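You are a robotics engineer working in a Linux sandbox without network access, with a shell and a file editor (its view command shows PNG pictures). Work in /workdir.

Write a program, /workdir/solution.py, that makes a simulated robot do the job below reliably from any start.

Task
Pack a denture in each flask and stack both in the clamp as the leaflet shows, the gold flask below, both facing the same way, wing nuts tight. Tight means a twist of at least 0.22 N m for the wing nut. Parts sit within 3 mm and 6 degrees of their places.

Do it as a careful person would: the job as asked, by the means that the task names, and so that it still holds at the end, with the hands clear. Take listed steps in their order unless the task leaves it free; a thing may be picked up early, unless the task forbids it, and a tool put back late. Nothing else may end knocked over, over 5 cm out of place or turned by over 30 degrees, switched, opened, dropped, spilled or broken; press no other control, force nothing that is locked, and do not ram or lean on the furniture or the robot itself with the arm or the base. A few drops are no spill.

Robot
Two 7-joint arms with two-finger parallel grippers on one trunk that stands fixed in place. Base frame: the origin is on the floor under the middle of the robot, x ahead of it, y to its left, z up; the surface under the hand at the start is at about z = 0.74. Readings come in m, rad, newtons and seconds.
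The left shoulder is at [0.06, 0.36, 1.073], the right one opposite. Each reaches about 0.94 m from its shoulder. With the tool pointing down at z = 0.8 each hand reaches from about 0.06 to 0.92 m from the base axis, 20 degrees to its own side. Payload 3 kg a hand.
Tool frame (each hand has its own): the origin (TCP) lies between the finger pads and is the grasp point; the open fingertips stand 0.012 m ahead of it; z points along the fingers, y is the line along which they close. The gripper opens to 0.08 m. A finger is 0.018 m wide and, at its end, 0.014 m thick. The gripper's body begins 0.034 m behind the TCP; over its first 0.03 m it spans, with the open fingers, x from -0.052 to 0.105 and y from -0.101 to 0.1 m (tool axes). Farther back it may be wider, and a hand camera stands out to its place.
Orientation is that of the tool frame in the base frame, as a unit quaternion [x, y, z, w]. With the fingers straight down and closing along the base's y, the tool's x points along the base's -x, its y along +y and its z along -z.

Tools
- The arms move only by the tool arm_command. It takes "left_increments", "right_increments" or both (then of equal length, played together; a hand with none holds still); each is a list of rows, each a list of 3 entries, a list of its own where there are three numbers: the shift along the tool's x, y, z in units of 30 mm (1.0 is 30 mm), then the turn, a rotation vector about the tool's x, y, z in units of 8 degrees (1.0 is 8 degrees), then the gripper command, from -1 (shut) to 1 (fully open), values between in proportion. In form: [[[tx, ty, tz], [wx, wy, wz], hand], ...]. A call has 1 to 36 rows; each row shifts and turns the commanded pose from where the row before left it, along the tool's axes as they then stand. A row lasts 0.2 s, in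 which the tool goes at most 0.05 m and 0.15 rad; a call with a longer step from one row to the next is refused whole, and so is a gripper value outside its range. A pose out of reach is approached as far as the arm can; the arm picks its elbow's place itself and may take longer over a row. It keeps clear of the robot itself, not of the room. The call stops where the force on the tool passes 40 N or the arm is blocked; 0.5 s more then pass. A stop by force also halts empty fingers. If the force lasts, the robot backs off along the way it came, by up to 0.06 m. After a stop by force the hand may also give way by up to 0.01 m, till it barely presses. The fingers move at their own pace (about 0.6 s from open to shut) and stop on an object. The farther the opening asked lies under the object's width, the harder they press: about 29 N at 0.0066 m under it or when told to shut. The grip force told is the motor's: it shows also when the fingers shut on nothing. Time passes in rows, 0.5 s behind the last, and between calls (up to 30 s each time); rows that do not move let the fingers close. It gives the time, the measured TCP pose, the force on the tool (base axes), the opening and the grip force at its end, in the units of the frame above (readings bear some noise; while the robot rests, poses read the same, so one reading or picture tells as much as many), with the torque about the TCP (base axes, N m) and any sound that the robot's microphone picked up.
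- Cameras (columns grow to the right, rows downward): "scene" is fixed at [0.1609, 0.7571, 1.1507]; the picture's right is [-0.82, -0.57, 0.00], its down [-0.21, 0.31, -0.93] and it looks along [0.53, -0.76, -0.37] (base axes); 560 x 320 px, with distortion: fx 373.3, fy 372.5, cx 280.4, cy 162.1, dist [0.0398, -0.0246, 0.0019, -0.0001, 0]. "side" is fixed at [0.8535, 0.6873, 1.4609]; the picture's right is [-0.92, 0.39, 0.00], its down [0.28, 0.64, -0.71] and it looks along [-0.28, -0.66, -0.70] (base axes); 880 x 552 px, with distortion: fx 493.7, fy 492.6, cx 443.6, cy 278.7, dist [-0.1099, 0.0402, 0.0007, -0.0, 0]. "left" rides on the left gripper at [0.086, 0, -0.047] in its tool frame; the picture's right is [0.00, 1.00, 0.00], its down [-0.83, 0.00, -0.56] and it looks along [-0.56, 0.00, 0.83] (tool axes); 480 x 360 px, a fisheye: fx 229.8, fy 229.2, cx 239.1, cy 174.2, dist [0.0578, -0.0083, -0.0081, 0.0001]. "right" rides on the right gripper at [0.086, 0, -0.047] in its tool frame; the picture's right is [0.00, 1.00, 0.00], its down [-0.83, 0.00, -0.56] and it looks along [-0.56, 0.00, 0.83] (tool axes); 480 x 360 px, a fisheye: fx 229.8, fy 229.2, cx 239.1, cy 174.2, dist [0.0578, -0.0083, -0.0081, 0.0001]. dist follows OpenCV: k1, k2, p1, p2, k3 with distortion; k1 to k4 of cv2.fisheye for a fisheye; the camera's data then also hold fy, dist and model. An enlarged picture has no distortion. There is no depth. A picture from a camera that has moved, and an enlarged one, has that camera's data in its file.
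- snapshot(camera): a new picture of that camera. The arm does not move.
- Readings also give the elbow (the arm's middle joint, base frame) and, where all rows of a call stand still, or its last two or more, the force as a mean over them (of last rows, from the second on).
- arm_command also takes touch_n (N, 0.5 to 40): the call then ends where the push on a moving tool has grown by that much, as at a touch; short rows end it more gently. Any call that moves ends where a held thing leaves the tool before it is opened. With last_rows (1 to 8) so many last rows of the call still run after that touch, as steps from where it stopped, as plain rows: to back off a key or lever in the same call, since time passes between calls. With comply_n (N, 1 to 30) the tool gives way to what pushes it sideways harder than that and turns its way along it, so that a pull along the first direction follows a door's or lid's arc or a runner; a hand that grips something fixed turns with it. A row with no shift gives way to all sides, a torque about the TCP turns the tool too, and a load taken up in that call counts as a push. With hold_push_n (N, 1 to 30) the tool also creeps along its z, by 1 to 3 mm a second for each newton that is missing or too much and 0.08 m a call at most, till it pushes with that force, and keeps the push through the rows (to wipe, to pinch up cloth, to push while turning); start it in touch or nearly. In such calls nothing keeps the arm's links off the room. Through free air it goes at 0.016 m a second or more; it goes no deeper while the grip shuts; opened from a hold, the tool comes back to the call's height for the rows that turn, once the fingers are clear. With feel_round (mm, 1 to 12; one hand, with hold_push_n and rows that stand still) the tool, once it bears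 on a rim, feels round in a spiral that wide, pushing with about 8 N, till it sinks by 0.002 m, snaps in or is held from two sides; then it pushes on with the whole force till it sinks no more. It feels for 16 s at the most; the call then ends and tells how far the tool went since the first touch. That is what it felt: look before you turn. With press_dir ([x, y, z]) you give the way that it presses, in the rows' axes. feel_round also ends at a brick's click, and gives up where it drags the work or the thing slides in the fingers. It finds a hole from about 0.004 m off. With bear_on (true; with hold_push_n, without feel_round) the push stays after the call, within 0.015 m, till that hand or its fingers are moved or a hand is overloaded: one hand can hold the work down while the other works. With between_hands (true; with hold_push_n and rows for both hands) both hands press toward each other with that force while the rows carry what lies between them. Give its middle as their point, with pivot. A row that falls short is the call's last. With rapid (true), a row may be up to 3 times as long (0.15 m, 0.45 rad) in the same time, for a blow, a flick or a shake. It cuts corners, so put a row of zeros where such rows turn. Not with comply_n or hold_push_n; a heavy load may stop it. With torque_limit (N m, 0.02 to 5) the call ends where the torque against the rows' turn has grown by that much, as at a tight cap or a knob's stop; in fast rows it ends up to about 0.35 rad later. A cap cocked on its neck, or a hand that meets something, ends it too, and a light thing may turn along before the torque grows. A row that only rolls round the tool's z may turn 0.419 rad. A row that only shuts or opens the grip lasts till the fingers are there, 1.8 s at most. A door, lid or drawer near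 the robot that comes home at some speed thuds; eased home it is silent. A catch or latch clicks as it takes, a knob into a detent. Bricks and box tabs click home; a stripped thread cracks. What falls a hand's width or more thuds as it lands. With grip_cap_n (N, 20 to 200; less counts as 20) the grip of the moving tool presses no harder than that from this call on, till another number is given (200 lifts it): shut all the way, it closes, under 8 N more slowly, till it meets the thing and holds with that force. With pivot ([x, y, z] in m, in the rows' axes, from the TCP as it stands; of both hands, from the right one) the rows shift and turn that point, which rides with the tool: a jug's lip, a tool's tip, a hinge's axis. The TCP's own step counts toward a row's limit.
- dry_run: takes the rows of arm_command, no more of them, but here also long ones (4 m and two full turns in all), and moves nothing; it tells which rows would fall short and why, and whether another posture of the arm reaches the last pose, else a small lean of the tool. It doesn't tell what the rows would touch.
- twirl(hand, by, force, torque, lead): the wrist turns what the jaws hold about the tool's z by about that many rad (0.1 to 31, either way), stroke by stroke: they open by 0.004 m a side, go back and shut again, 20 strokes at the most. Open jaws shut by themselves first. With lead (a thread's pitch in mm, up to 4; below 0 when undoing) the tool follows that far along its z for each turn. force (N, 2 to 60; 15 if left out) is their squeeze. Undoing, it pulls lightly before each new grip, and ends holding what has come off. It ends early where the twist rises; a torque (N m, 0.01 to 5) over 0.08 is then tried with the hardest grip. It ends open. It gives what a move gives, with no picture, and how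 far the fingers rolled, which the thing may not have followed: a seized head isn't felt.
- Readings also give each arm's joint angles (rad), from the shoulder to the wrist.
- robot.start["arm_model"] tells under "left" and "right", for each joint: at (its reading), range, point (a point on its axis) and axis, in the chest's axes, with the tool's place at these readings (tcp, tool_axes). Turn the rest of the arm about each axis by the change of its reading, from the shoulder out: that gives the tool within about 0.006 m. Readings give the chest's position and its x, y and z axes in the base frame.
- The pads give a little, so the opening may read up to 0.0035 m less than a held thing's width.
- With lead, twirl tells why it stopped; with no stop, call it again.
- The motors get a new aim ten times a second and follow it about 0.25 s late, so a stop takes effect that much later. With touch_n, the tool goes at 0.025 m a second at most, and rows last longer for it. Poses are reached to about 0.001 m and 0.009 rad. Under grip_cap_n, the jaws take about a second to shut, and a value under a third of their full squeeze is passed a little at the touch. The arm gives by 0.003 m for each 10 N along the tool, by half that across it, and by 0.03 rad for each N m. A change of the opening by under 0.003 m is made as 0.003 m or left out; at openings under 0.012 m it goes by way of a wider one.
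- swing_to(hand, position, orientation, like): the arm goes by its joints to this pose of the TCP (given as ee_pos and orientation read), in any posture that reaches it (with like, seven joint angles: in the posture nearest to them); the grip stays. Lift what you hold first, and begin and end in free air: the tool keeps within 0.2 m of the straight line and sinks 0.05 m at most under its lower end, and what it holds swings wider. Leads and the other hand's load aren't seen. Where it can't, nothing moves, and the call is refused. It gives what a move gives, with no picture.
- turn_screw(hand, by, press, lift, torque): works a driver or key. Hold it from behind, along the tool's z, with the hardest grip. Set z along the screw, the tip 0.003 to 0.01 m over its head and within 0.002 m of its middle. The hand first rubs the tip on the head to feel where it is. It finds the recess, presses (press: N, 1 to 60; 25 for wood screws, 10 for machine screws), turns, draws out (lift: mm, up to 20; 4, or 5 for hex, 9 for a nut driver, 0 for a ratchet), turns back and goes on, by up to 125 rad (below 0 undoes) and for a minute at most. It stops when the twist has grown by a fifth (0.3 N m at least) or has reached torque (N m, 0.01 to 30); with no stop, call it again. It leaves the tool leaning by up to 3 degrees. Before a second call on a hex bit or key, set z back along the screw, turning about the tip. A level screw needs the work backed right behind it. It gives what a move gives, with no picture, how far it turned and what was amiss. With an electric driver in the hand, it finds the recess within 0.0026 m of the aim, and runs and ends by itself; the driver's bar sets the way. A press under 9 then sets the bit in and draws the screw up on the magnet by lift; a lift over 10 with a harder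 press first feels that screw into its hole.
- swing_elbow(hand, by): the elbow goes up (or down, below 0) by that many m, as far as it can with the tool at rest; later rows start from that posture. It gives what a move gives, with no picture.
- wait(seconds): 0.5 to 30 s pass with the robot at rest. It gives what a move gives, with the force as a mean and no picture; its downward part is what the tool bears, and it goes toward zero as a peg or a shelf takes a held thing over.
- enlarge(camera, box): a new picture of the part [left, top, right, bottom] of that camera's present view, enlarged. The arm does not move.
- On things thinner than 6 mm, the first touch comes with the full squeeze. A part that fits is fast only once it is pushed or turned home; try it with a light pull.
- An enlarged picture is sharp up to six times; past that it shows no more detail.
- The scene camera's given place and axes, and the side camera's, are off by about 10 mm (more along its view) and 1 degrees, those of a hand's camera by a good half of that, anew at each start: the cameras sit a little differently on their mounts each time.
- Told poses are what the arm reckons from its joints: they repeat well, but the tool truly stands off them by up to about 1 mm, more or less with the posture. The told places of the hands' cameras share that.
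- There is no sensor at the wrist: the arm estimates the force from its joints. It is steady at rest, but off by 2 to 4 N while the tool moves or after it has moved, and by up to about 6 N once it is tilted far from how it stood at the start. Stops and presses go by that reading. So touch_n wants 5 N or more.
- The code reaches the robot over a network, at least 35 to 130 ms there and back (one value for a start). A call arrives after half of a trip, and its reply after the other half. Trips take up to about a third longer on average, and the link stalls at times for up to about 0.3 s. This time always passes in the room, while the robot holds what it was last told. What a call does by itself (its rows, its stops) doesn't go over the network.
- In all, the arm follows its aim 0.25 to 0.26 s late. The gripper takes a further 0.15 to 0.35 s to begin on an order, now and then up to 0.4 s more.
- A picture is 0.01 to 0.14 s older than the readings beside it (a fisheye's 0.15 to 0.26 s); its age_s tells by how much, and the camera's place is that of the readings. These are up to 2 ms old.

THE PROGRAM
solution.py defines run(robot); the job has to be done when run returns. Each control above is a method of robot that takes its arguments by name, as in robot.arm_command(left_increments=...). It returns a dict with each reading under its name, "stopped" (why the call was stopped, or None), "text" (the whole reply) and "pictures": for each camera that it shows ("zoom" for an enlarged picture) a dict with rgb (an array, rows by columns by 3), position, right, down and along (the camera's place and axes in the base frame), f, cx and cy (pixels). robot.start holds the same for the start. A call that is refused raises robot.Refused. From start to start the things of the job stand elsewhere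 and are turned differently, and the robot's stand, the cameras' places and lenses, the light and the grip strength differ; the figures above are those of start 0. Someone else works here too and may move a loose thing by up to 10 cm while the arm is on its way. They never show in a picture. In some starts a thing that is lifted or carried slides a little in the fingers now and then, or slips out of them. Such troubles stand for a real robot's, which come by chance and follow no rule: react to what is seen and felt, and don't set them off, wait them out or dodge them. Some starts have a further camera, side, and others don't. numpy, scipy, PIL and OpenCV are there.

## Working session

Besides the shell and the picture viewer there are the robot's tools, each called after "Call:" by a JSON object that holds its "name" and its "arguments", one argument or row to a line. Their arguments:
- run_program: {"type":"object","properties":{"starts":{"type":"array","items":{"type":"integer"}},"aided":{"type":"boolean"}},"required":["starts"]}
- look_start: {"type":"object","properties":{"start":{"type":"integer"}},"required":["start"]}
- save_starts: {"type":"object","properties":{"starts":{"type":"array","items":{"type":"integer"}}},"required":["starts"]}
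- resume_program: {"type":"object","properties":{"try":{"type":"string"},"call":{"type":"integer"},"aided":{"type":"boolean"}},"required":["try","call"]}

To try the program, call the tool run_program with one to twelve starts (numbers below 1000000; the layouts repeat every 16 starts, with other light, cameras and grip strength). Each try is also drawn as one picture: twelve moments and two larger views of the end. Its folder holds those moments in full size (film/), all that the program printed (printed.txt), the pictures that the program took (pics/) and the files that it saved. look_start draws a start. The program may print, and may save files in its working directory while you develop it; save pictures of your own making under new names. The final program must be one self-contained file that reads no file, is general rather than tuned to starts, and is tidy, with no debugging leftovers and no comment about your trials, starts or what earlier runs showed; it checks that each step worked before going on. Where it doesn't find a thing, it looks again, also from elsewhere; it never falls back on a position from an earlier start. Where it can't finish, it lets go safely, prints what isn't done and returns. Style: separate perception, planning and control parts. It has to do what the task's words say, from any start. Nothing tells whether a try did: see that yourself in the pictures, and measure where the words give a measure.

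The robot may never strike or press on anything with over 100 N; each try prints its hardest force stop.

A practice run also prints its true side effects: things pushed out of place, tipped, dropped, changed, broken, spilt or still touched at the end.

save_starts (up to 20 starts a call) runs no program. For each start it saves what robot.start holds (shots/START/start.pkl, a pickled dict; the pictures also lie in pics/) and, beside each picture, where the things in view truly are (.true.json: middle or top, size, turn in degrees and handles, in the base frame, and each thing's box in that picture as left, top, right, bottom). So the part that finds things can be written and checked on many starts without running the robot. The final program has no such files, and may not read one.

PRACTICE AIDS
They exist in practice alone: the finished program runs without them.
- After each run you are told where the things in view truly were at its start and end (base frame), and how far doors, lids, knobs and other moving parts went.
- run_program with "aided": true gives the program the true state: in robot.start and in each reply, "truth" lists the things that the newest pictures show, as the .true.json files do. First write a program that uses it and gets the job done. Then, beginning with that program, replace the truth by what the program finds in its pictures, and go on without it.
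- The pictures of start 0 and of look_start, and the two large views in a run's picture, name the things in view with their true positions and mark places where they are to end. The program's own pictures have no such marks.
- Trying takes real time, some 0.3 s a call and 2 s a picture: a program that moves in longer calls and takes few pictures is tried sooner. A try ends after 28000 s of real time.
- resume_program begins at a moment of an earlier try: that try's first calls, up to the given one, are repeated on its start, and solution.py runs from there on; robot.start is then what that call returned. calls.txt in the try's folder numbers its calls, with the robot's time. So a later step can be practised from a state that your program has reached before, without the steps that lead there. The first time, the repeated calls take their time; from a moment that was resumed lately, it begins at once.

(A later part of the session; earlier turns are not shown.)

```bash
cd /workdir && ls && wc -l src/* && cat mk.py && cat t4.py && cat t5.py
```

```text
ba.py
build.sh
cal2.py
cal3.py
cal4.py
calall.py
ctx.py
dev
ds.py
dsv.py
dv.py
e10.py
e11.py
e12.py
e13.py
e4.py
e5.py
e6.py
e7.py
e8.py
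e9.py
ed.py
fit2.py
fitfinger.py
fitparts.py
fitsmall.py
fitunder.py
gauge.py
jt.py
lg.sh
lib.py
lib025.py
mk.py
mont.py
ms.sh
opt.py
pics
post.py
pv.py
rec.py
rp.py
runs
shots
slips.py
solution.py
src
start0
t1.py
t10.py
t11.py
t12.py
t13.py
t14.py
t15.py
t15b.py
t16.py
t17.py
t18.py
t19.py
t2.py
t3.py
t4.py
t5.py
t6.py
t7.py
t8.py
t9.py
tmp
    98 src/00_head.py
    88 src/10_mesh.py
   134 src/15_shapes.py
   264 src/20_vision.py
    27 src/22_camera.py
   264 src/24_survey.py
    34 src/26_stereo.py
   129 src/28_scene.py
   523 src/30_plan.py
   245 src/40_arm.py
   502 src/50_job.py
  2308 total
"""mk.py [stop=K] [state=runs/X/state_..pkl] [extra=dev/foo.py]: dev build of solution.py"""
import sys,glob,base64,zlib
a=dict(x.split('=') for x in sys.argv[1:])
lib=''.join(open(f).read() for f in sorted(glob.glob('/workdir/src/*.py'))); open('/workdir/lib.py','w').write(lib)
s=lib+open('/workdir/dev/wrap.py').read(); st=None; call=0
if 'state' in a:
    f=sorted(glob.glob(a['state']))[0]; st=base64.b64encode(zlib.compress(open(f,'rb').read())); call=int(f[:-4].split('_')[-1]); print(f,'call',call)
s+=f"_STOP={a.get('stop',99)}\n_CALL={call}\n_STATE={st}\n"+(open(a['extra']).read() if 'extra' in a else '')
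open('/workdir/solution.py','w').write(s); compile(s,'s','exec')
from dv import *
import sys
for st in map(int,sys.argv[1:]):
    S=survey(st); sc=Scene(); t=time.time(); sc.read_survey([S[i:i+3] for i in range(0,36,3)]); T=truth(st); out=[];err=[]
    for c in sc.things+sc.doubtful:
        m=[x for x in T if c.kind.name.split()[-1] in x['name'] and np.hypot(*(c.middle-x['centre'])[:2])<.01 and ('gold' not in x['name'] or c.colour=='gold')]
        if c.kind.small: out.append(f"{'?'*(c in sc.doubtful)}{c.kind.name[:2]}{c.score:.2f}({c.middle[0]:.2f},{c.middle[1]:.2f},{(c.pose[2,3]-.74)*1000:.0f})t{tilt_of(c.pose)/DEG:.0f}")
        elif m: err.append((c.score,np.hypot(*(c.middle-m[0]['centre'])[:2])*1000,abs(wrap(yaw_of(c.pose)-m[0]['yaw']*DEG,c.kind.period or 1e-9))/DEG))
    err=np.array(err); print(st,f'{time.time()-t:.0f}s n={len(err)} min={err[:,0].min():.2f} err',err[:,1:].max(0).round(1),*out,flush=True)
    pack=lambda L:[(((CLAMP,)+KINDS).index(t.kind),t.colour,t.pose,t.score) for t in L]
    pickle.dump((pack(sc.things),sc.clutter),open(f'tmp/scene{st}.pkl','wb'))
from dv import *
import sys,os
for st in map(int,sys.argv[1:]):
    J=Job.__new__(Job); sc=J.scene=scene(st); J.surveys=1; J.setbacks=9; out=[]; t=time.time(); J.steps=leaflet_steps(); hauled=np.zeros(3)
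    J.inspect=lambda *a:True
    d=lambda tr:f"{tr.side[0]}{tr.cost:.0f}/{np.arccos(-tr.tool[2,2].clip(-1))/DEG:.0f}" if tr else 'NONE'
    def aside(x):
        global hauled
        p=plan_detour(x,sc.obstacles(x)); s=d(p)
        for how in 'hss':
            if hemmed_in(x,p):
                if how=='h':
                    b=next((o for o in sc.loose if o.kind is BOARD and distance(o.pose,x.pose)<.11),None)
                    if not b: continue
                    R=sc.riders(b,.5); pl=plan_haul(x,b,sc,[m for m in np.c_[circle(.042)[::3],np.zeros(8)]-hauled if np.linalg.norm(m)>.02],p.cost-5 if p else np.inf)
                    if not pl: s+=' nohaul'; continue
                    L=[r for r in sc.riders(b) if r not in R]
                    for r in R+[b]: r.pose=nudged(r.pose,pl[1])
                    for r in L:
                        if not r.overlap(b) and tilt_of(r.pose)<1.3: r.pose=levelled(r.pose,TABLE_Z)
                    for r in sc.riders(b):
                        if r not in R+L: r.pose=nudged(r.pose,pl[1]); s+=' pushes'
                    hauled=hauled+pl[1]; s+=' HAUL%s%s'%((pl[1][:2]*1000).round(),d(pl[0]))
                else:
                    pl=not p and plan_sweep(x,sc.obstacles(x))
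                    if not pl: s+=' nosweep'; break
                    m=(pl[2]-pl[1])[:3,3]*.9; x.pose=nudged(x.pose,m); s+=' SWEEP%s'%(m[:2]*1000).round()
                p=plan_detour(x,sc.obstacles(x)); s+='='+d(p)
        if p: q=resting_places(p.side,x,p.grip,p.held,sc.obstacles(x)).best(p.side,p.grip,p.held)[1]; s+='t%.0f'%(tilt_of(q)/DEG); x.pose=levelled(q,TABLE_Z)
        return s
    for step in J.steps:
        th=J.find(step); seat=J.seat_of(step); s=th.kind.name.split()[-1][:3]+'(%.0f,%.0f):'%tuple(th.middle[:2]*1000)
        if step.kind in (DISC,MOULD,DENTURE) and len(sc.stack)<6 and th.middle[1]<.1: s+='WRONG'
        for r in sc.riders(th): s+='R'+aside(r)+' '
        if th.kind is BAR:
            p=plan_detour(th,sc.obstacles(th))
            if hemmed_in(th,p):
                mv=np.outer((-0.16, -0.11, -0.07, 0.07, 0.11, 0.16), th.pose[:3, 0] * (1, 1, 0)); t1=time.time(); pl=plan_haul(th,th,sc,mv[np.linalg.norm(mv,axis=1)>.02],p.cost-5 if p else np.inf); s+=d(p)+' (%.0fs)'%(time.time()-t1)
                if pl: th.pose=nudged(th.pose,pl[1]); s+=' DRAW%s%s>'%((pl[1][:2]*1000).round(),d(pl[0]))
                else: s+=' NODRAW '
        for k in range(2):
            ob=sc.obstacles(th); P=Places(J.targets(th,seat),ob); tr=tilt_of(th.pose)<8*DEG and plan_pinch(th,ob,P.cost,th.kind is NUT)
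            de=tr and tr.cost>12 and not k and plan_detour(th,ob)
            if k or tr and not (de and (de.cost+8<tr.cost or hemmed_in(th,de))): break
            s+=('!'+d(tr) if tr else '')+'D'+aside(th)+'>'
        if not tr or tr.cost>10 or s[-1]!=':': out.append(s+d(tr))
        th.pose=nearest_twin(CLAMP,seat,P.best(tr.side,tr.grip,tr.held)[1]) if tr else seat; sc.loose.remove(th); sc.stack.append(th)
    print(st,f'{time.time()-t:.0f}s',*out,flush=True)
```

```bash
cd /workdir && python mk.py && export OMP_NUM_THREADS=1 && (timeout 560 python t4.py 0 1 2 3 4 5 6 7 > tmp/t4a.txt 2>&1 & timeout 560 python t4.py 8 9 10 11 12 13 14 15 > tmp/t4b.txt 2>&1; wait); cut -c1-60 tmp/t4a.txt tmp/t4b.txt
```

```text
0 42s n=14 min=0.00 err [1.2 0.5] sp0.89(0.78,0.14,8)t0 sp0.
1 43s n=14 min=0.00 err [1.6 0.5] sp0.84(0.52,-0.12,0)t0 sp0
2 46s n=14 min=0.00 err [1.1 0.6] sp0.89(0.78,0.34,0)t0 sp0.
3 44s n=14 min=0.00 err [1.4 0.5] sp0.87(0.79,-0.07,0)t0 sp0
4 42s n=14 min=0.00 err [1.2 0.8] sp0.92(0.78,0.42,0)t0 sp0.
5 42s n=14 min=0.00 err [1.3 0.5] sp0.93(0.75,0.13,0)t0 sp0.
6 42s n=14 min=0.00 err [1.  0.5] sp0.90(0.81,0.32,0)t0 sp0.
7 43s n=14 min=0.00 err [1.4 0.5] sp0.89(0.79,0.16,0)t0 sp0.
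8 39s n=14 min=0.00 err [1.4 0.5] sp0.86(0.82,-0.10,8)t0 sp0
9 42s n=14 min=0.00 err [1.4 0.4] sp0.92(0.77,0.35,0)t0 sp0.
10 41s n=14 min=0.00 err [1.5 0.5] sp0.93(0.74,0.36,0)t0 sp0
11 44s n=14 min=0.00 err [2.2 0.4] sp0.89(0.56,0.14,0)t0 sp0
12 42s n=14 min=0.00 err [1.9 1. ] sp0.90(0.81,0.40,0)t0 sp0
13 40s n=14 min=0.00 err [1.7 1.1] sp0.85(0.85,0.02,12)t0 sp
14 42s n=14 min=0.00 err [0.9 0.7] sp0.91(0.76,0.20,0)t0 sp0
15 39s n=14 min=0.00 err [1.1 0.8] sp0.92(0.78,-0.14,0)t0 sp
```

```bash
cd /workdir && cat src/00_head.py src/26_stereo.py src/28_scene.py
```

```text
"""Pack two denture flasks, stack them in the clamp and tighten the wing nuts.

Sections: geometry, shapes, perception, planning, control, and the job itself.
Poses are 4 x 4 matrices in metres; shapes are drawn in millimetres.
"""

import itertools
from collections import Counter
from contextlib import suppress
from dataclasses import dataclass, replace
from functools import cache, cached_property

import cv2
import numpy as np
from scipy.ndimage import map_coordinates
from scipy.optimize import least_squares
from scipy.spatial import cKDTree
from scipy.spatial.transform import Rotation

MM = 0.001
DEG = np.pi / 180
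TABLE_Z = 0.74
SIDES = ("left", "right")


# =============================================================================
# Geometry
# =============================================================================

def shift(x=0.0, y=0.0, z=0.0):
    pose = np.eye(4)
    pose[:3, 3] = x, y, z
    return pose


def turn(x=0.0, y=0.0, z=0.0):
    """The pose that turns by the rotation vector (x, y, z)."""
    pose = np.eye(4)
    pose[:3, :3] = cv2.Rodrigues(np.array([x, y, z], float))[0]
    return pose


def pose_of(rotation, position):
    pose = shift(*position)
    pose[:3, :3] = rotation
    return pose


def inverse(pose):
    return pose_of(pose[:3, :3].T, -pose[:3, :3].T @ pose[:3, 3])


def apply(pose, points):
    return np.asarray(points) @ pose[:3, :3].T + pose[:3, 3]


def unit(vectors):
    return vectors / (np.linalg.norm(vectors, axis=-1, keepdims=True) + 1e-15)


def wrap(angle, period=2 * np.pi):
    return (angle + period / 2) % period - period / 2


def yaw_of(pose):
    return np.arctan2(pose[1, 0] - pose[0, 1], pose[0, 0] + pose[1, 1])


def tilt_of(pose):
    return np.arccos(np.clip(pose[2, 2], -1, 1))


def turn_between(first, second):
    """The rotation vector, in outer axes, that takes one pose to another."""
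    return Rotation.from_matrix(second[:3, :3] @ first[:3, :3].T).as_rotvec()


def distance(first, second):
    return np.linalg.norm(first[:3, 3] - second[:3, 3])


def nudged(pose, move=(0, 0, 0), spin=(0, 0, 0)):
    """A pose moved, and turned about its own origin, both in outer axes."""
    return pose_of(turn(*spin)[:3, :3] @ pose[:3, :3], pose[:3, 3] + move)


def raised(pose, height):
    return nudged(pose, (0, 0, height))


def at_least(pose, z):
    return raised(pose, max(z - pose[2, 3], 0))


def levelled(pose, z):
    return shift(*pose[:2, 3], z) @ turn(z=yaw_of(pose))


CHANNELS = np.float32([(1 / 3, 1 / 3, 1 / 3), (1, 0, -1)])      # brightness, and warmth, which a metal's sheen changes less


def stereo_points(main, others, channel):
    """Points on whatever has edges or print, found by laying the pictures on level after level."""
    def grey(picture):
        return cv2.pyrDown(np.sqrt(picture.rgb.astype(np.float32) + 20) @ channel + 13)

    def mean(image):
        return cv2.blur(image, (7, 7))

    image, sources = grey(main), [grey(other) for other in others]
    height, width = image.shape
    frame = np.float32([(0, 0), (width, 0), (width, height), (0, height)])
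    variance = mean(image * image) - mean(image) ** 2
    depth = main.eye[2] - TABLE_Z
    levels = main.eye[2] - 1 / np.linspace(1 / (depth + 0.01), 1 / (depth - 0.22), 90)
    matches = np.ones((len(levels), height, width), np.float32)
    for match, z in zip(matches, levels):
        for other, source in zip(others, sources):
            warp = cv2.getPerspectiveTransform(np.float32(other.project(main.on_level(2 * frame, z)) / 2), frame)
            laid = cv2.warpPerspective(source, warp, (width, height))
            spread = np.maximum(variance * (mean(laid * laid) - mean(laid) ** 2), 1e-6)
            alike = (mean(image * laid) - mean(image) * mean(laid)) / np.sqrt(spread)
            np.minimum(match, alike * (cv2.erode(laid, np.ones((9, 9))) > 0), out=match)
    best = matches.argmax(0)
    rival = np.where(abs(np.arange(len(levels))[:, None, None] - best) > 5, matches, 0).max(0)
    on_edge = np.hypot(cv2.Sobel(image, -1, 1, 0), cv2.Sobel(image, -1, 0, 1)) > 1.5
    sure = (matches.max(0) > np.maximum(0.86, rival + 0.08)) & (variance > 0.04) & (matches[0] != 0)
    index = cv2.filterSpeckles(np.where(sure, best, -9).astype(np.int16), -9, 60, 2)[0]
    rows, columns = np.nonzero((index >= 0) & on_edge)
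    return main.on_level(2.0 * np.c_[columns, rows], levels[index[rows, columns], None])


def highest(points, cell):
    """The highest of the points in each square of a grid."""
    points = points[np.argsort(-points[:, 2], kind="stable")]
    return points[np.unique(np.round(points[:, :2] / cell) @ (1e4, 1), return_index=True)[1]]


class Scene:
    """What is known of the bench."""

    def __init__(self):
        self.clamp = None
        self.stack = []                     # parts fitted in the clamp
        self.loose = []                     # parts still to fit, and the peg board
        self.doubtful = []                  # further things that look like parts, or that were seen earlier
        self.clutter = np.zeros((0, 3))     # points on everything else
        self.fixtures = None                # the clutter as first seen

    @property
    def things(self):
        return ([self.clamp] if self.clamp else []) + self.stack + self.loose

    def move_clamp(self, pose):
        if self.clamp is None:
            self.clamp = Thing(CLAMP, "any", pose)
        change = nearest_twin(CLAMP, pose, self.clamp.pose) @ inverse(self.clamp.pose)
        for thing in [self.clamp] + self.stack:
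            thing.pose = change @ thing.pose

    def read_survey(self, triples):
        """Replace what is known of the clamp's place and the loose things by what the triples of pictures show."""
        pictures = [picture for triple in triples for picture in triple]
        earlier, self.loose, self.doubtful = self.loose, [], []
        self.read_clamp(pictures)
        missing = []
        for kind in KINDS:
            wanted = Counter(kind.colours) - Counter(thing.colour for thing in self.stack if thing.kind is kind)
            found = list(candidates(kind, pictures, self.things)) if wanted else []
            former = {thing: [old for old in earlier if old.kind is kind and old.overlap(thing) > 0.3] for thing in found}
            for thing in sorted(found, key=lambda thing: 0.2 * self.floats(thing) - 0.15 * bool(former[thing]) - thing.score):
                thing.failures = sum((old.failures for old in former[thing]), ())
                rivals = [other for other in self.things if other.kind.small == kind.small and thing.overlap(other) > 0.6]
                if wanted[thing.colour] and thing.score > (0.35 if kind.small else 0.6) and not rivals:
                    wanted[thing.colour] -= 1
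                    self.loose.append(thing)
                elif thing.score > 0.35:
                    self.doubtful.append(thing)
            missing += [(kind, colour) for colour in +wanted]
        points = np.vstack([stereo_points(main, others, channel) for main, *others in triples for channel in CHANNELS])
        points = points[points[:, 2] > TABLE_Z + 6 * MM]
        self.read_clutter(points)
        self.doubtful = [thing for thing in earlier + self.doubtful if not self.accounts_for(thing)]
        self.doubtful += [Thing(kind, colour, shift(*spot - kind.mesh.middle))
                          for spot in self.stray_spots(points) for kind, colour in missing]

    def stray_spots(self, points):
        """Places where something lies that isn't known and wasn't there at first."""
        known = np.vstack([self.fixtures] + [thing.surface for thing in self.things])
        points = highest(points[cKDTree(known).query(points)[0] > 7 * MM], 3 * MM)
        points = points[cKDTree(self.fixtures[:, :2]).query(points[:, :2])[0] > 20 * MM]
        points = points[((points[:, :2] > BENCH[0]) & (points[:, :2] < BENCH[1])).all(1)]
        spots = []
        while len(points) and len(spots) < 3:
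            group = points[max(cKDTree(points).query_ball_point(points, 55 * MM), key=len)]
            if len(group) < 10:
                break
            spots.append(np.quantile(group, (0.05, 0.95), axis=0).mean(0))
            points = points[np.linalg.norm(points - spots[-1], axis=1) > 65 * MM]
        return spots

    def accounts_for(self, thing):
        """Whether the clamp's base, or another part of its kind, is in a thing's place."""
        if self.clamp and (abs(apply(inverse(self.clamp.pose), thing.surface)) < (0.07, 0.045, 0.008)).all(1).any():
            return True
        return any(thing.overlap(other) > 0.6 and thing.middle[2] < other.middle[2] + 8 * MM
                   for other in self.things if other is not thing and other.kind is thing.kind)

    def on_clamp(self, thing):
        return thing.overlap(self.clamp) > 0.3

    def floats(self, thing):
        """Whether a thing would rest neither on the table nor on anything known."""
        return thing.surface[:, 2].min() > TABLE_Z + 6 * MM and not any(
            thing.overlap(other) > 0.02 for other in self.things if other.kind is not thing.kind)

    def read_clamp(self, pictures):
        loaded = replace(CLAMP, screens=[triangle for thing in self.stack for triangle in
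                                         apply(inverse(self.clamp.pose) @ thing.pose, thing.kind.mesh.triangles)])
        fits = [fit for fit in flat_fits(loaded, pictures) if fit.score > 0.55]
        if fits:
            self.move_clamp(grounded(CLAMP, max(fits, key=lambda fit: fit.score).pose))

    def read_clutter(self, points):
        """Keep the points that belong to no known thing, with a margin round the high ones; tall ones stay for good."""
        if self.things:
            known = np.vstack([thing.surface for thing in self.things])
            points = points[cKDTree(known[:, :2]).query(points[:, :2])[0] > 14 * MM]
        points = highest(points, 5 * MM)
        reach = np.where(points[:, 2] > TABLE_Z + 25 * MM, 35 * MM, 12 * MM)
        points = points[cKDTree(points).query_ball_point(points, reach, return_length=True) > 3]
        margin = points[points[:, 2] > TABLE_Z + 40 * MM, None] + np.c_[circle(4 * MM, count=4), np.full(4, 8 * MM)]
        tall = self.clutter[self.clutter[:, 2] > TABLE_Z + 0.105]
        self.clutter = highest(np.vstack([points, tall, *margin]), 3 * MM)
        if self.fixtures is None:
            self.fixtures = self.clutter

    def obstacles(self, *without):
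        """Points on top of everything, and columns under the high ones."""
        tops = highest(np.vstack([self.clutter] + [thing.surface for thing in self.things if thing not in without]), 3 * MM)
        columns = (highest(tops, 6 * MM)[:, None] - np.outer(np.arange(1, 16), (0, 0, 0.014))).reshape(-1, 3)
        return np.vstack([tops, columns[columns[:, 2] > TABLE_Z + 0.008]])

    def blockers(self, subject, absent=None):
        """The triangles of the things that may hide the subject."""
        return [apply(thing.pose, thing.kind.mesh.triangles) for thing in self.things
                if thing not in (subject, absent) and not (subject.kind is POST and thing.kind is CLAMP)
                and np.linalg.norm(thing.middle - subject.middle) < thing.kind.mesh.radius + 0.1]

    def riders(self, thing, share=0.02):
        """The small parts that lie over a large one by more than the share."""
        return [other for other in self.loose if other.kind.small and not thing.kind.small
                and other.pose[2, 3] > TABLE_Z + 0.1 * MM and other.overlap(thing) > share]


def nearest_twin(kind, pose, reference):
    """Of the poses in which a part looks the same, the one turned most like the reference."""
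    angle = yaw_of(inverse(pose) @ reference)
    return pose @ turn(z=angle - wrap(angle, kind.period) if kind.period else angle)
```

```bash
cd /workdir && sed -n 1,260p src/50_job.py
```

```text
class Worker:
    """Finds, takes and sets down parts with both arms."""

    LEEWAY = 42 * MM                # how far the peg board may end from its place

    def __init__(self, robot):
        self.robot = robot
        self.arms = {side: Arm(robot, side) for side in SIDES}
        self.scene = Scene()
        self.surveys = 0
        self.handled = None         # the thing that was reached for last
        self.hauled = np.zeros(3)   # how far the peg board has been slid

    def call_arm(self, side):
        """An arm with the bench to itself."""
        for other in self.arms.values():
            if other.side != side:
                other.park()
        return self.arms[side]

    def survey(self):
        offset = 0.015 * (self.surveys % 3)
        self.surveys += 1
        self.scene.read_survey([triple for side in SIDES for triple in self.call_arm(side).survey(offset)])

    def unblocked(self, pictures, thing, absent=None):
        return [picture.variant(self.scene.blockers(thing, absent)) for picture in pictures]

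    def check_load(self, arm):
        arm.check_load(self.scene.blockers(arm.load.thing))

    def track(self, thing, pictures, span, floor=0.45):
        """Update a thing's pose from pictures. It keeps its height."""
        pictures = self.unblocked(pictures, thing)
        level = tilt_of(thing.pose) < 4 * DEG
        yaws = (0, -6, 6) if span > 8 * MM and thing.kind.period else (0,)
        fit = locate(thing.kind.mesh, pictures, [thing.pose @ turn(z=yaw * DEG) for yaw in yaws],
                     (span, span, 2 * MM * (len(pictures) > 1)), FLAT_DOUBT if level else FREE_DOUBT, 2, (0, 0, 0))
        fit = plainest([polish(thing.kind.mesh, pictures, pose) for pose in (fit.pose, thing.pose)])
        if fit.score < floor:
            raise Mishap(f"the {thing.kind.name} isn't where it was")
        sight = thing.middle - pictures[-1].eye
        rise = thing.kind.foot(fit.pose) - thing.kind.foot(thing.pose)
        thing.pose = levelled(fit.pose, thing.pose[2, 3]) if level else nudged(fit.pose, -rise * sight / sight[2])

    def view(self, point, radius):
        """Enlarged pictures of a place from two sides."""
        arm = self.call_arm("left" if point[1] > 0 else "right")
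        arm.opening = 0.08
        x, y, _ = point - shoulder_of(arm.side)
        pictures = []
        for aside in (-0.05, 0.05):
            arm.travel(shift(*shoulder_of(arm.side)[:2], 1.01) @ turn(z=np.arctan2(y, x))
                       @ shift(np.clip(np.hypot(x, y) + 0.02, 0.34, 0.74), aside) @ DOWN)
            pictures.append(arm.look(point[None], radius))
        return pictures

    def inspect(self, thing, span=8 * MM):
        """Whether a close look confirms a part near its place; it also settles how the part lies."""
        pictures = self.view(thing.middle, thing.kind.mesh.radius + span + 12 * MM)
        fit = fit_anyhow(thing.kind, self.unblocked(pictures, thing), thing.middle, (span, span, min(span, 20 * MM)))
        found = replace(thing, pose=grounded(thing.kind, fit.pose))
        beneath = [shows_through(found, other, self.unblocked(pictures, other, thing))
                   for other in self.scene.things if other is not thing and other.overlap(found) > 0.3]
        floor = max([0.72 if self.scene.floats(found) else 0.45 if thing.kind.small else 0.5] + [score + 0.05 for score in beneath])
        unmistakable = fit.score > 0.65 and not thing.kind.small and not thing.kind.two_coloured
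        if fit.score < floor or not unmistakable and colour_share(thing.kind, thing.colour, fit.pose, pictures) < 0.25:
            return False
        thing.pose, thing.score = found.pose, fit.score
        return True

    def grasp(self, thing, pinch):
        """Shut the fingers on a thing, looking at it on the way down."""
        arm, self.handled = self.call_arm(pinch.side), thing
        on_thing = inverse(thing.pose) @ pinch.tool
        arm.opening = pinch.opening
        thing.failures += (pinch.tool,)
        arm.travel(raised(pinch.tool, 0.1), pinch.tool)
        self.track(thing, [arm.look_at(thing, 15 * MM)], 12 * MM)
        arm.creep(nudged(thing.pose @ on_thing, 0.03 * pinch.way_up))
        self.track(thing, [arm.look_at(thing)], 4 * MM)
        arm.close_on(thing, replace(pinch, tool=thing.pose @ on_thing), pinch.way_up)
        thing.failures = ()
        return arm

    def pick(self, thing, pinch):
        """Take a thing and lift it clear of its neighbours."""
        arm = self.grasp(thing, pinch)
        arm.move(nudged(arm.tool, 0.02 * pinch.way_up), step=0.005)
        arm.move(raised(arm.tool, 0.04), step=0.015)
        self.check_load(arm)
        return arm

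    def turn_over(self, giver):
        """Pass a part that is held by its underside to the other hand, and return that arm."""
        load = giver.load
        plan = plan_handover(giver.side, load.thing.kind, load.grip, load.pose)
        if plan is None:
            raise Mishap(f"no way to turn the {load.thing.kind.name} over")
        offer, pinch = plan
        taker = self.arms[pinch.side]
        taker.opening = pinch.opening
        giver.travel(offer)
        self.check_load(giver)
        pinch.tool = load.thing.pose @ inverse(pinch.held)
        spare, opening = taker, pinch.opening
        try:
            taker.travel(pinch.tool @ shift(z=-0.12), pinch.tool)
            taker.creep(pinch.tool @ shift(z=-0.03))
            taker.close_on(load.thing, pinch, -pinch.tool[:3, 2])
            spare, opening = giver, release_opening(load.grip)
        finally:
            spare.open_to(opening)
            spare.move(spare.tool @ shift(z=-0.14), step=0.01)
            spare.park()
        self.check_load(taker)
        return taker

    def lower(self, arm, target, force):
        """Lower the load onto its target. Returns how far above it the load came to rest."""
        arm.move(raised(arm.tool, target[2, 3] - arm.load.thing.pose[2, 3] - 2.5 * MM), step=0.0025, touch_n=force)
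        return arm.load.thing.pose[2, 3] - target[2, 3]

    def insert(self, arm, seat):
        """Lower the load into its seat, feeling round for the way in where it catches."""
        for _ in range(3):
            if self.lower(arm, seat, 12) < 2.8 * MM:
                return
            arm.send([np.eye(4)] * 2, hold_push_n=8, feel_round=3)
            arm.move(raised(arm.tool, 2 * MM))
        raise Mishap(f"the {arm.load.thing.kind.name} won't go home")

    def let_go(self, arm):
        arm.open_to(release_opening(arm.load.grip))
        arm.move(raised(arm.tool, 0.03), step=0.01)

    def put_down(self, arm):
        """Stand the load on a bare place of the table, as nearly level as can be."""
        thing, grip, held = arm.load.thing, arm.load.grip, arm.load.pose
        _, place = resting_places(arm.side, thing, grip, held, self.scene.obstacles(thing)).best(arm.side, grip, held)
        if place is None:
            raise Mishap(f"no room for the {thing.kind.name}")
        tool = place @ inverse(held)
        thing.failures += (tool,)
        arm.travel(raised(tool, 0.06), tool)
        self.lower(arm, place, 8)
        self.let_go(arm)
        thing.pose, thing.failures = place, ()

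    def haul(self, thing, detour):
        """Slide the bar, or the peg board by a small part, if that makes the part much easier to take. Returns whether it did."""
        if thing.kind is BAR:
            sledge, moves = thing, np.outer((-0.16, -0.11, -0.07, 0.07, 0.11, 0.16), thing.pose[:3, 0] * (1, 1, 0))
        else:
            sledge = next((part for part in self.scene.loose
                           if thing.kind.small and part.kind is BOARD and distance(part.pose, thing.pose) < 0.11), None)
            moves = np.c_[circle(self.LEEWAY)[::3], np.zeros(8)] - self.hauled
        moves = moves[np.linalg.norm(moves, axis=1) > 0.02]
        plan = sledge and plan_haul(thing, sledge, self.scene, moves, detour.cost - 5 if detour else np.inf)
        if not plan:
            return False
        riders = self.scene.riders(sledge, 0.5)
        arm = self.grasp(sledge, plan[0])
        before = arm.tool
        try:
            arm.move(nudged(before, plan[1]), step=0.003, touch_n=15)
        finally:
            move = (arm.tool - before)[:3, 3] * (1, 1, 0)
            self.hauled += move * (sledge.kind is BOARD)
            for rider in riders:
                rider.pose = nudged(rider.pose, move)
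            arm.open_to(plan[0].opening)
        return True

    def sweep(self, thing, detour):
        """Push a thing that can't be taken toward the open with shut fingers. Returns whether it did."""
        plan = (thing.failures or not detour) and plan_sweep(thing, self.scene.obstacles(thing))
        if not plan:
            return False
        side, start, end = plan
        arm, self.handled = self.call_arm(side), thing
        arm.opening = 0
        arm.travel(raised(start, 0.1), start)
        planned = thing.middle
        thing.failures += (start,)
        arm.creep(raised(start, 0.035))
        self.track(thing, [arm.look_at(thing)], 6 * MM)
        start, end = (nudged(tool, (thing.middle - planned) * (1, 1, 0)) for tool in (start, end))
        arm.creep(raised(start, 0.025), start)
        arm.move(end, step=0.003, touch_n=9)
        thing.pose, thing.failures = nudged(thing.pose, 0.9 * (arm.tool - start)[:3, 3]), ()
        return True

    def loosen(self, thing):
        """Make room round a thing that is hemmed in. Returns the easiest way to take it then."""
        pinch = plan_detour(thing, self.scene.obstacles(thing))
        for remedy in (self.haul, self.sweep, self.sweep):
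            if hemmed_in(thing, pinch) and remedy(thing, pinch):
                if not self.inspect(thing, 30 * MM):
                    raise Mishap(f"the {thing.kind.name} isn't where it was pushed")
                pinch = plan_detour(thing, self.scene.obstacles(thing))
        return pinch

    def set_aside(self, thing):
        """Stand a thing on a bare place, the right way up, to take it again from there."""
        pinch = self.loosen(thing)
        if pinch is None:
            raise Mishap(f"no way to take the {thing.kind.name}")
        arm = self.pick(thing, pinch)
        self.put_down(self.turn_over(arm) if pinch.grip.under else arm)
        if not self.inspect(thing, 20 * MM):
            raise Mishap(f"the {thing.kind.name} isn't where it was put")

    def empty_hands(self):
        for arm in self.arms.values():
            if arm.load:
                arm.move(raised(arm.tool, 0.03 * (arm.tool[2, 3] < POST_TOP + 0.03)), step=0.005)
                with suppress(Mishap):
                    self.check_load(arm)
                self.put_down(arm)
            elif arm.opening == 0:
                arm.open_to(arm.gap + 8 * MM)


# =============================================================================
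# The job
# =============================================================================

class Job(Worker):
    ATTEMPTS = 12

    def __init__(self, robot):
        super().__init__(robot)
        self.steps = leaflet_steps()
        self.setbacks = 0           # mishaps in the present step
        self.done = False

    def post(self, index):
        return Thing(POST, "silver", self.scene.clamp.pose @ shift((2 * index - 1) * POST_X * MM, 0, POST_HEIGHT * MM))

    def support_of(self, step):
        return self.scene.stack[-step.support] if step.support else self.scene.clamp

    def seat_of(self, step, posts=None):
        seat = raised(self.support_of(step).pose, step.rise * MM)
        if step.posts:
            tips = np.array([post.pose[:3, 3] for post in posts or map(self.post, step.posts)])
            x, y, _ = tips[-1] - tips[0]
            seat = shift(*tips.mean(0)[:2], seat[2, 3]) @ turn(z=np.arctan2(y, x))
        return seat

    def targets(self, thing, seat):
        """The first flask may face either way."""
        return twins(thing.kind if self.scene.stack else CLAMP, seat)

    def find(self, step):
        """A loose part for this step, from among its own flask's parts; unless plain to see, it is looked at closely."""
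        scene = self.scene
        if scene.clamp is None:
            raise Mishap("no clamp in sight")
```

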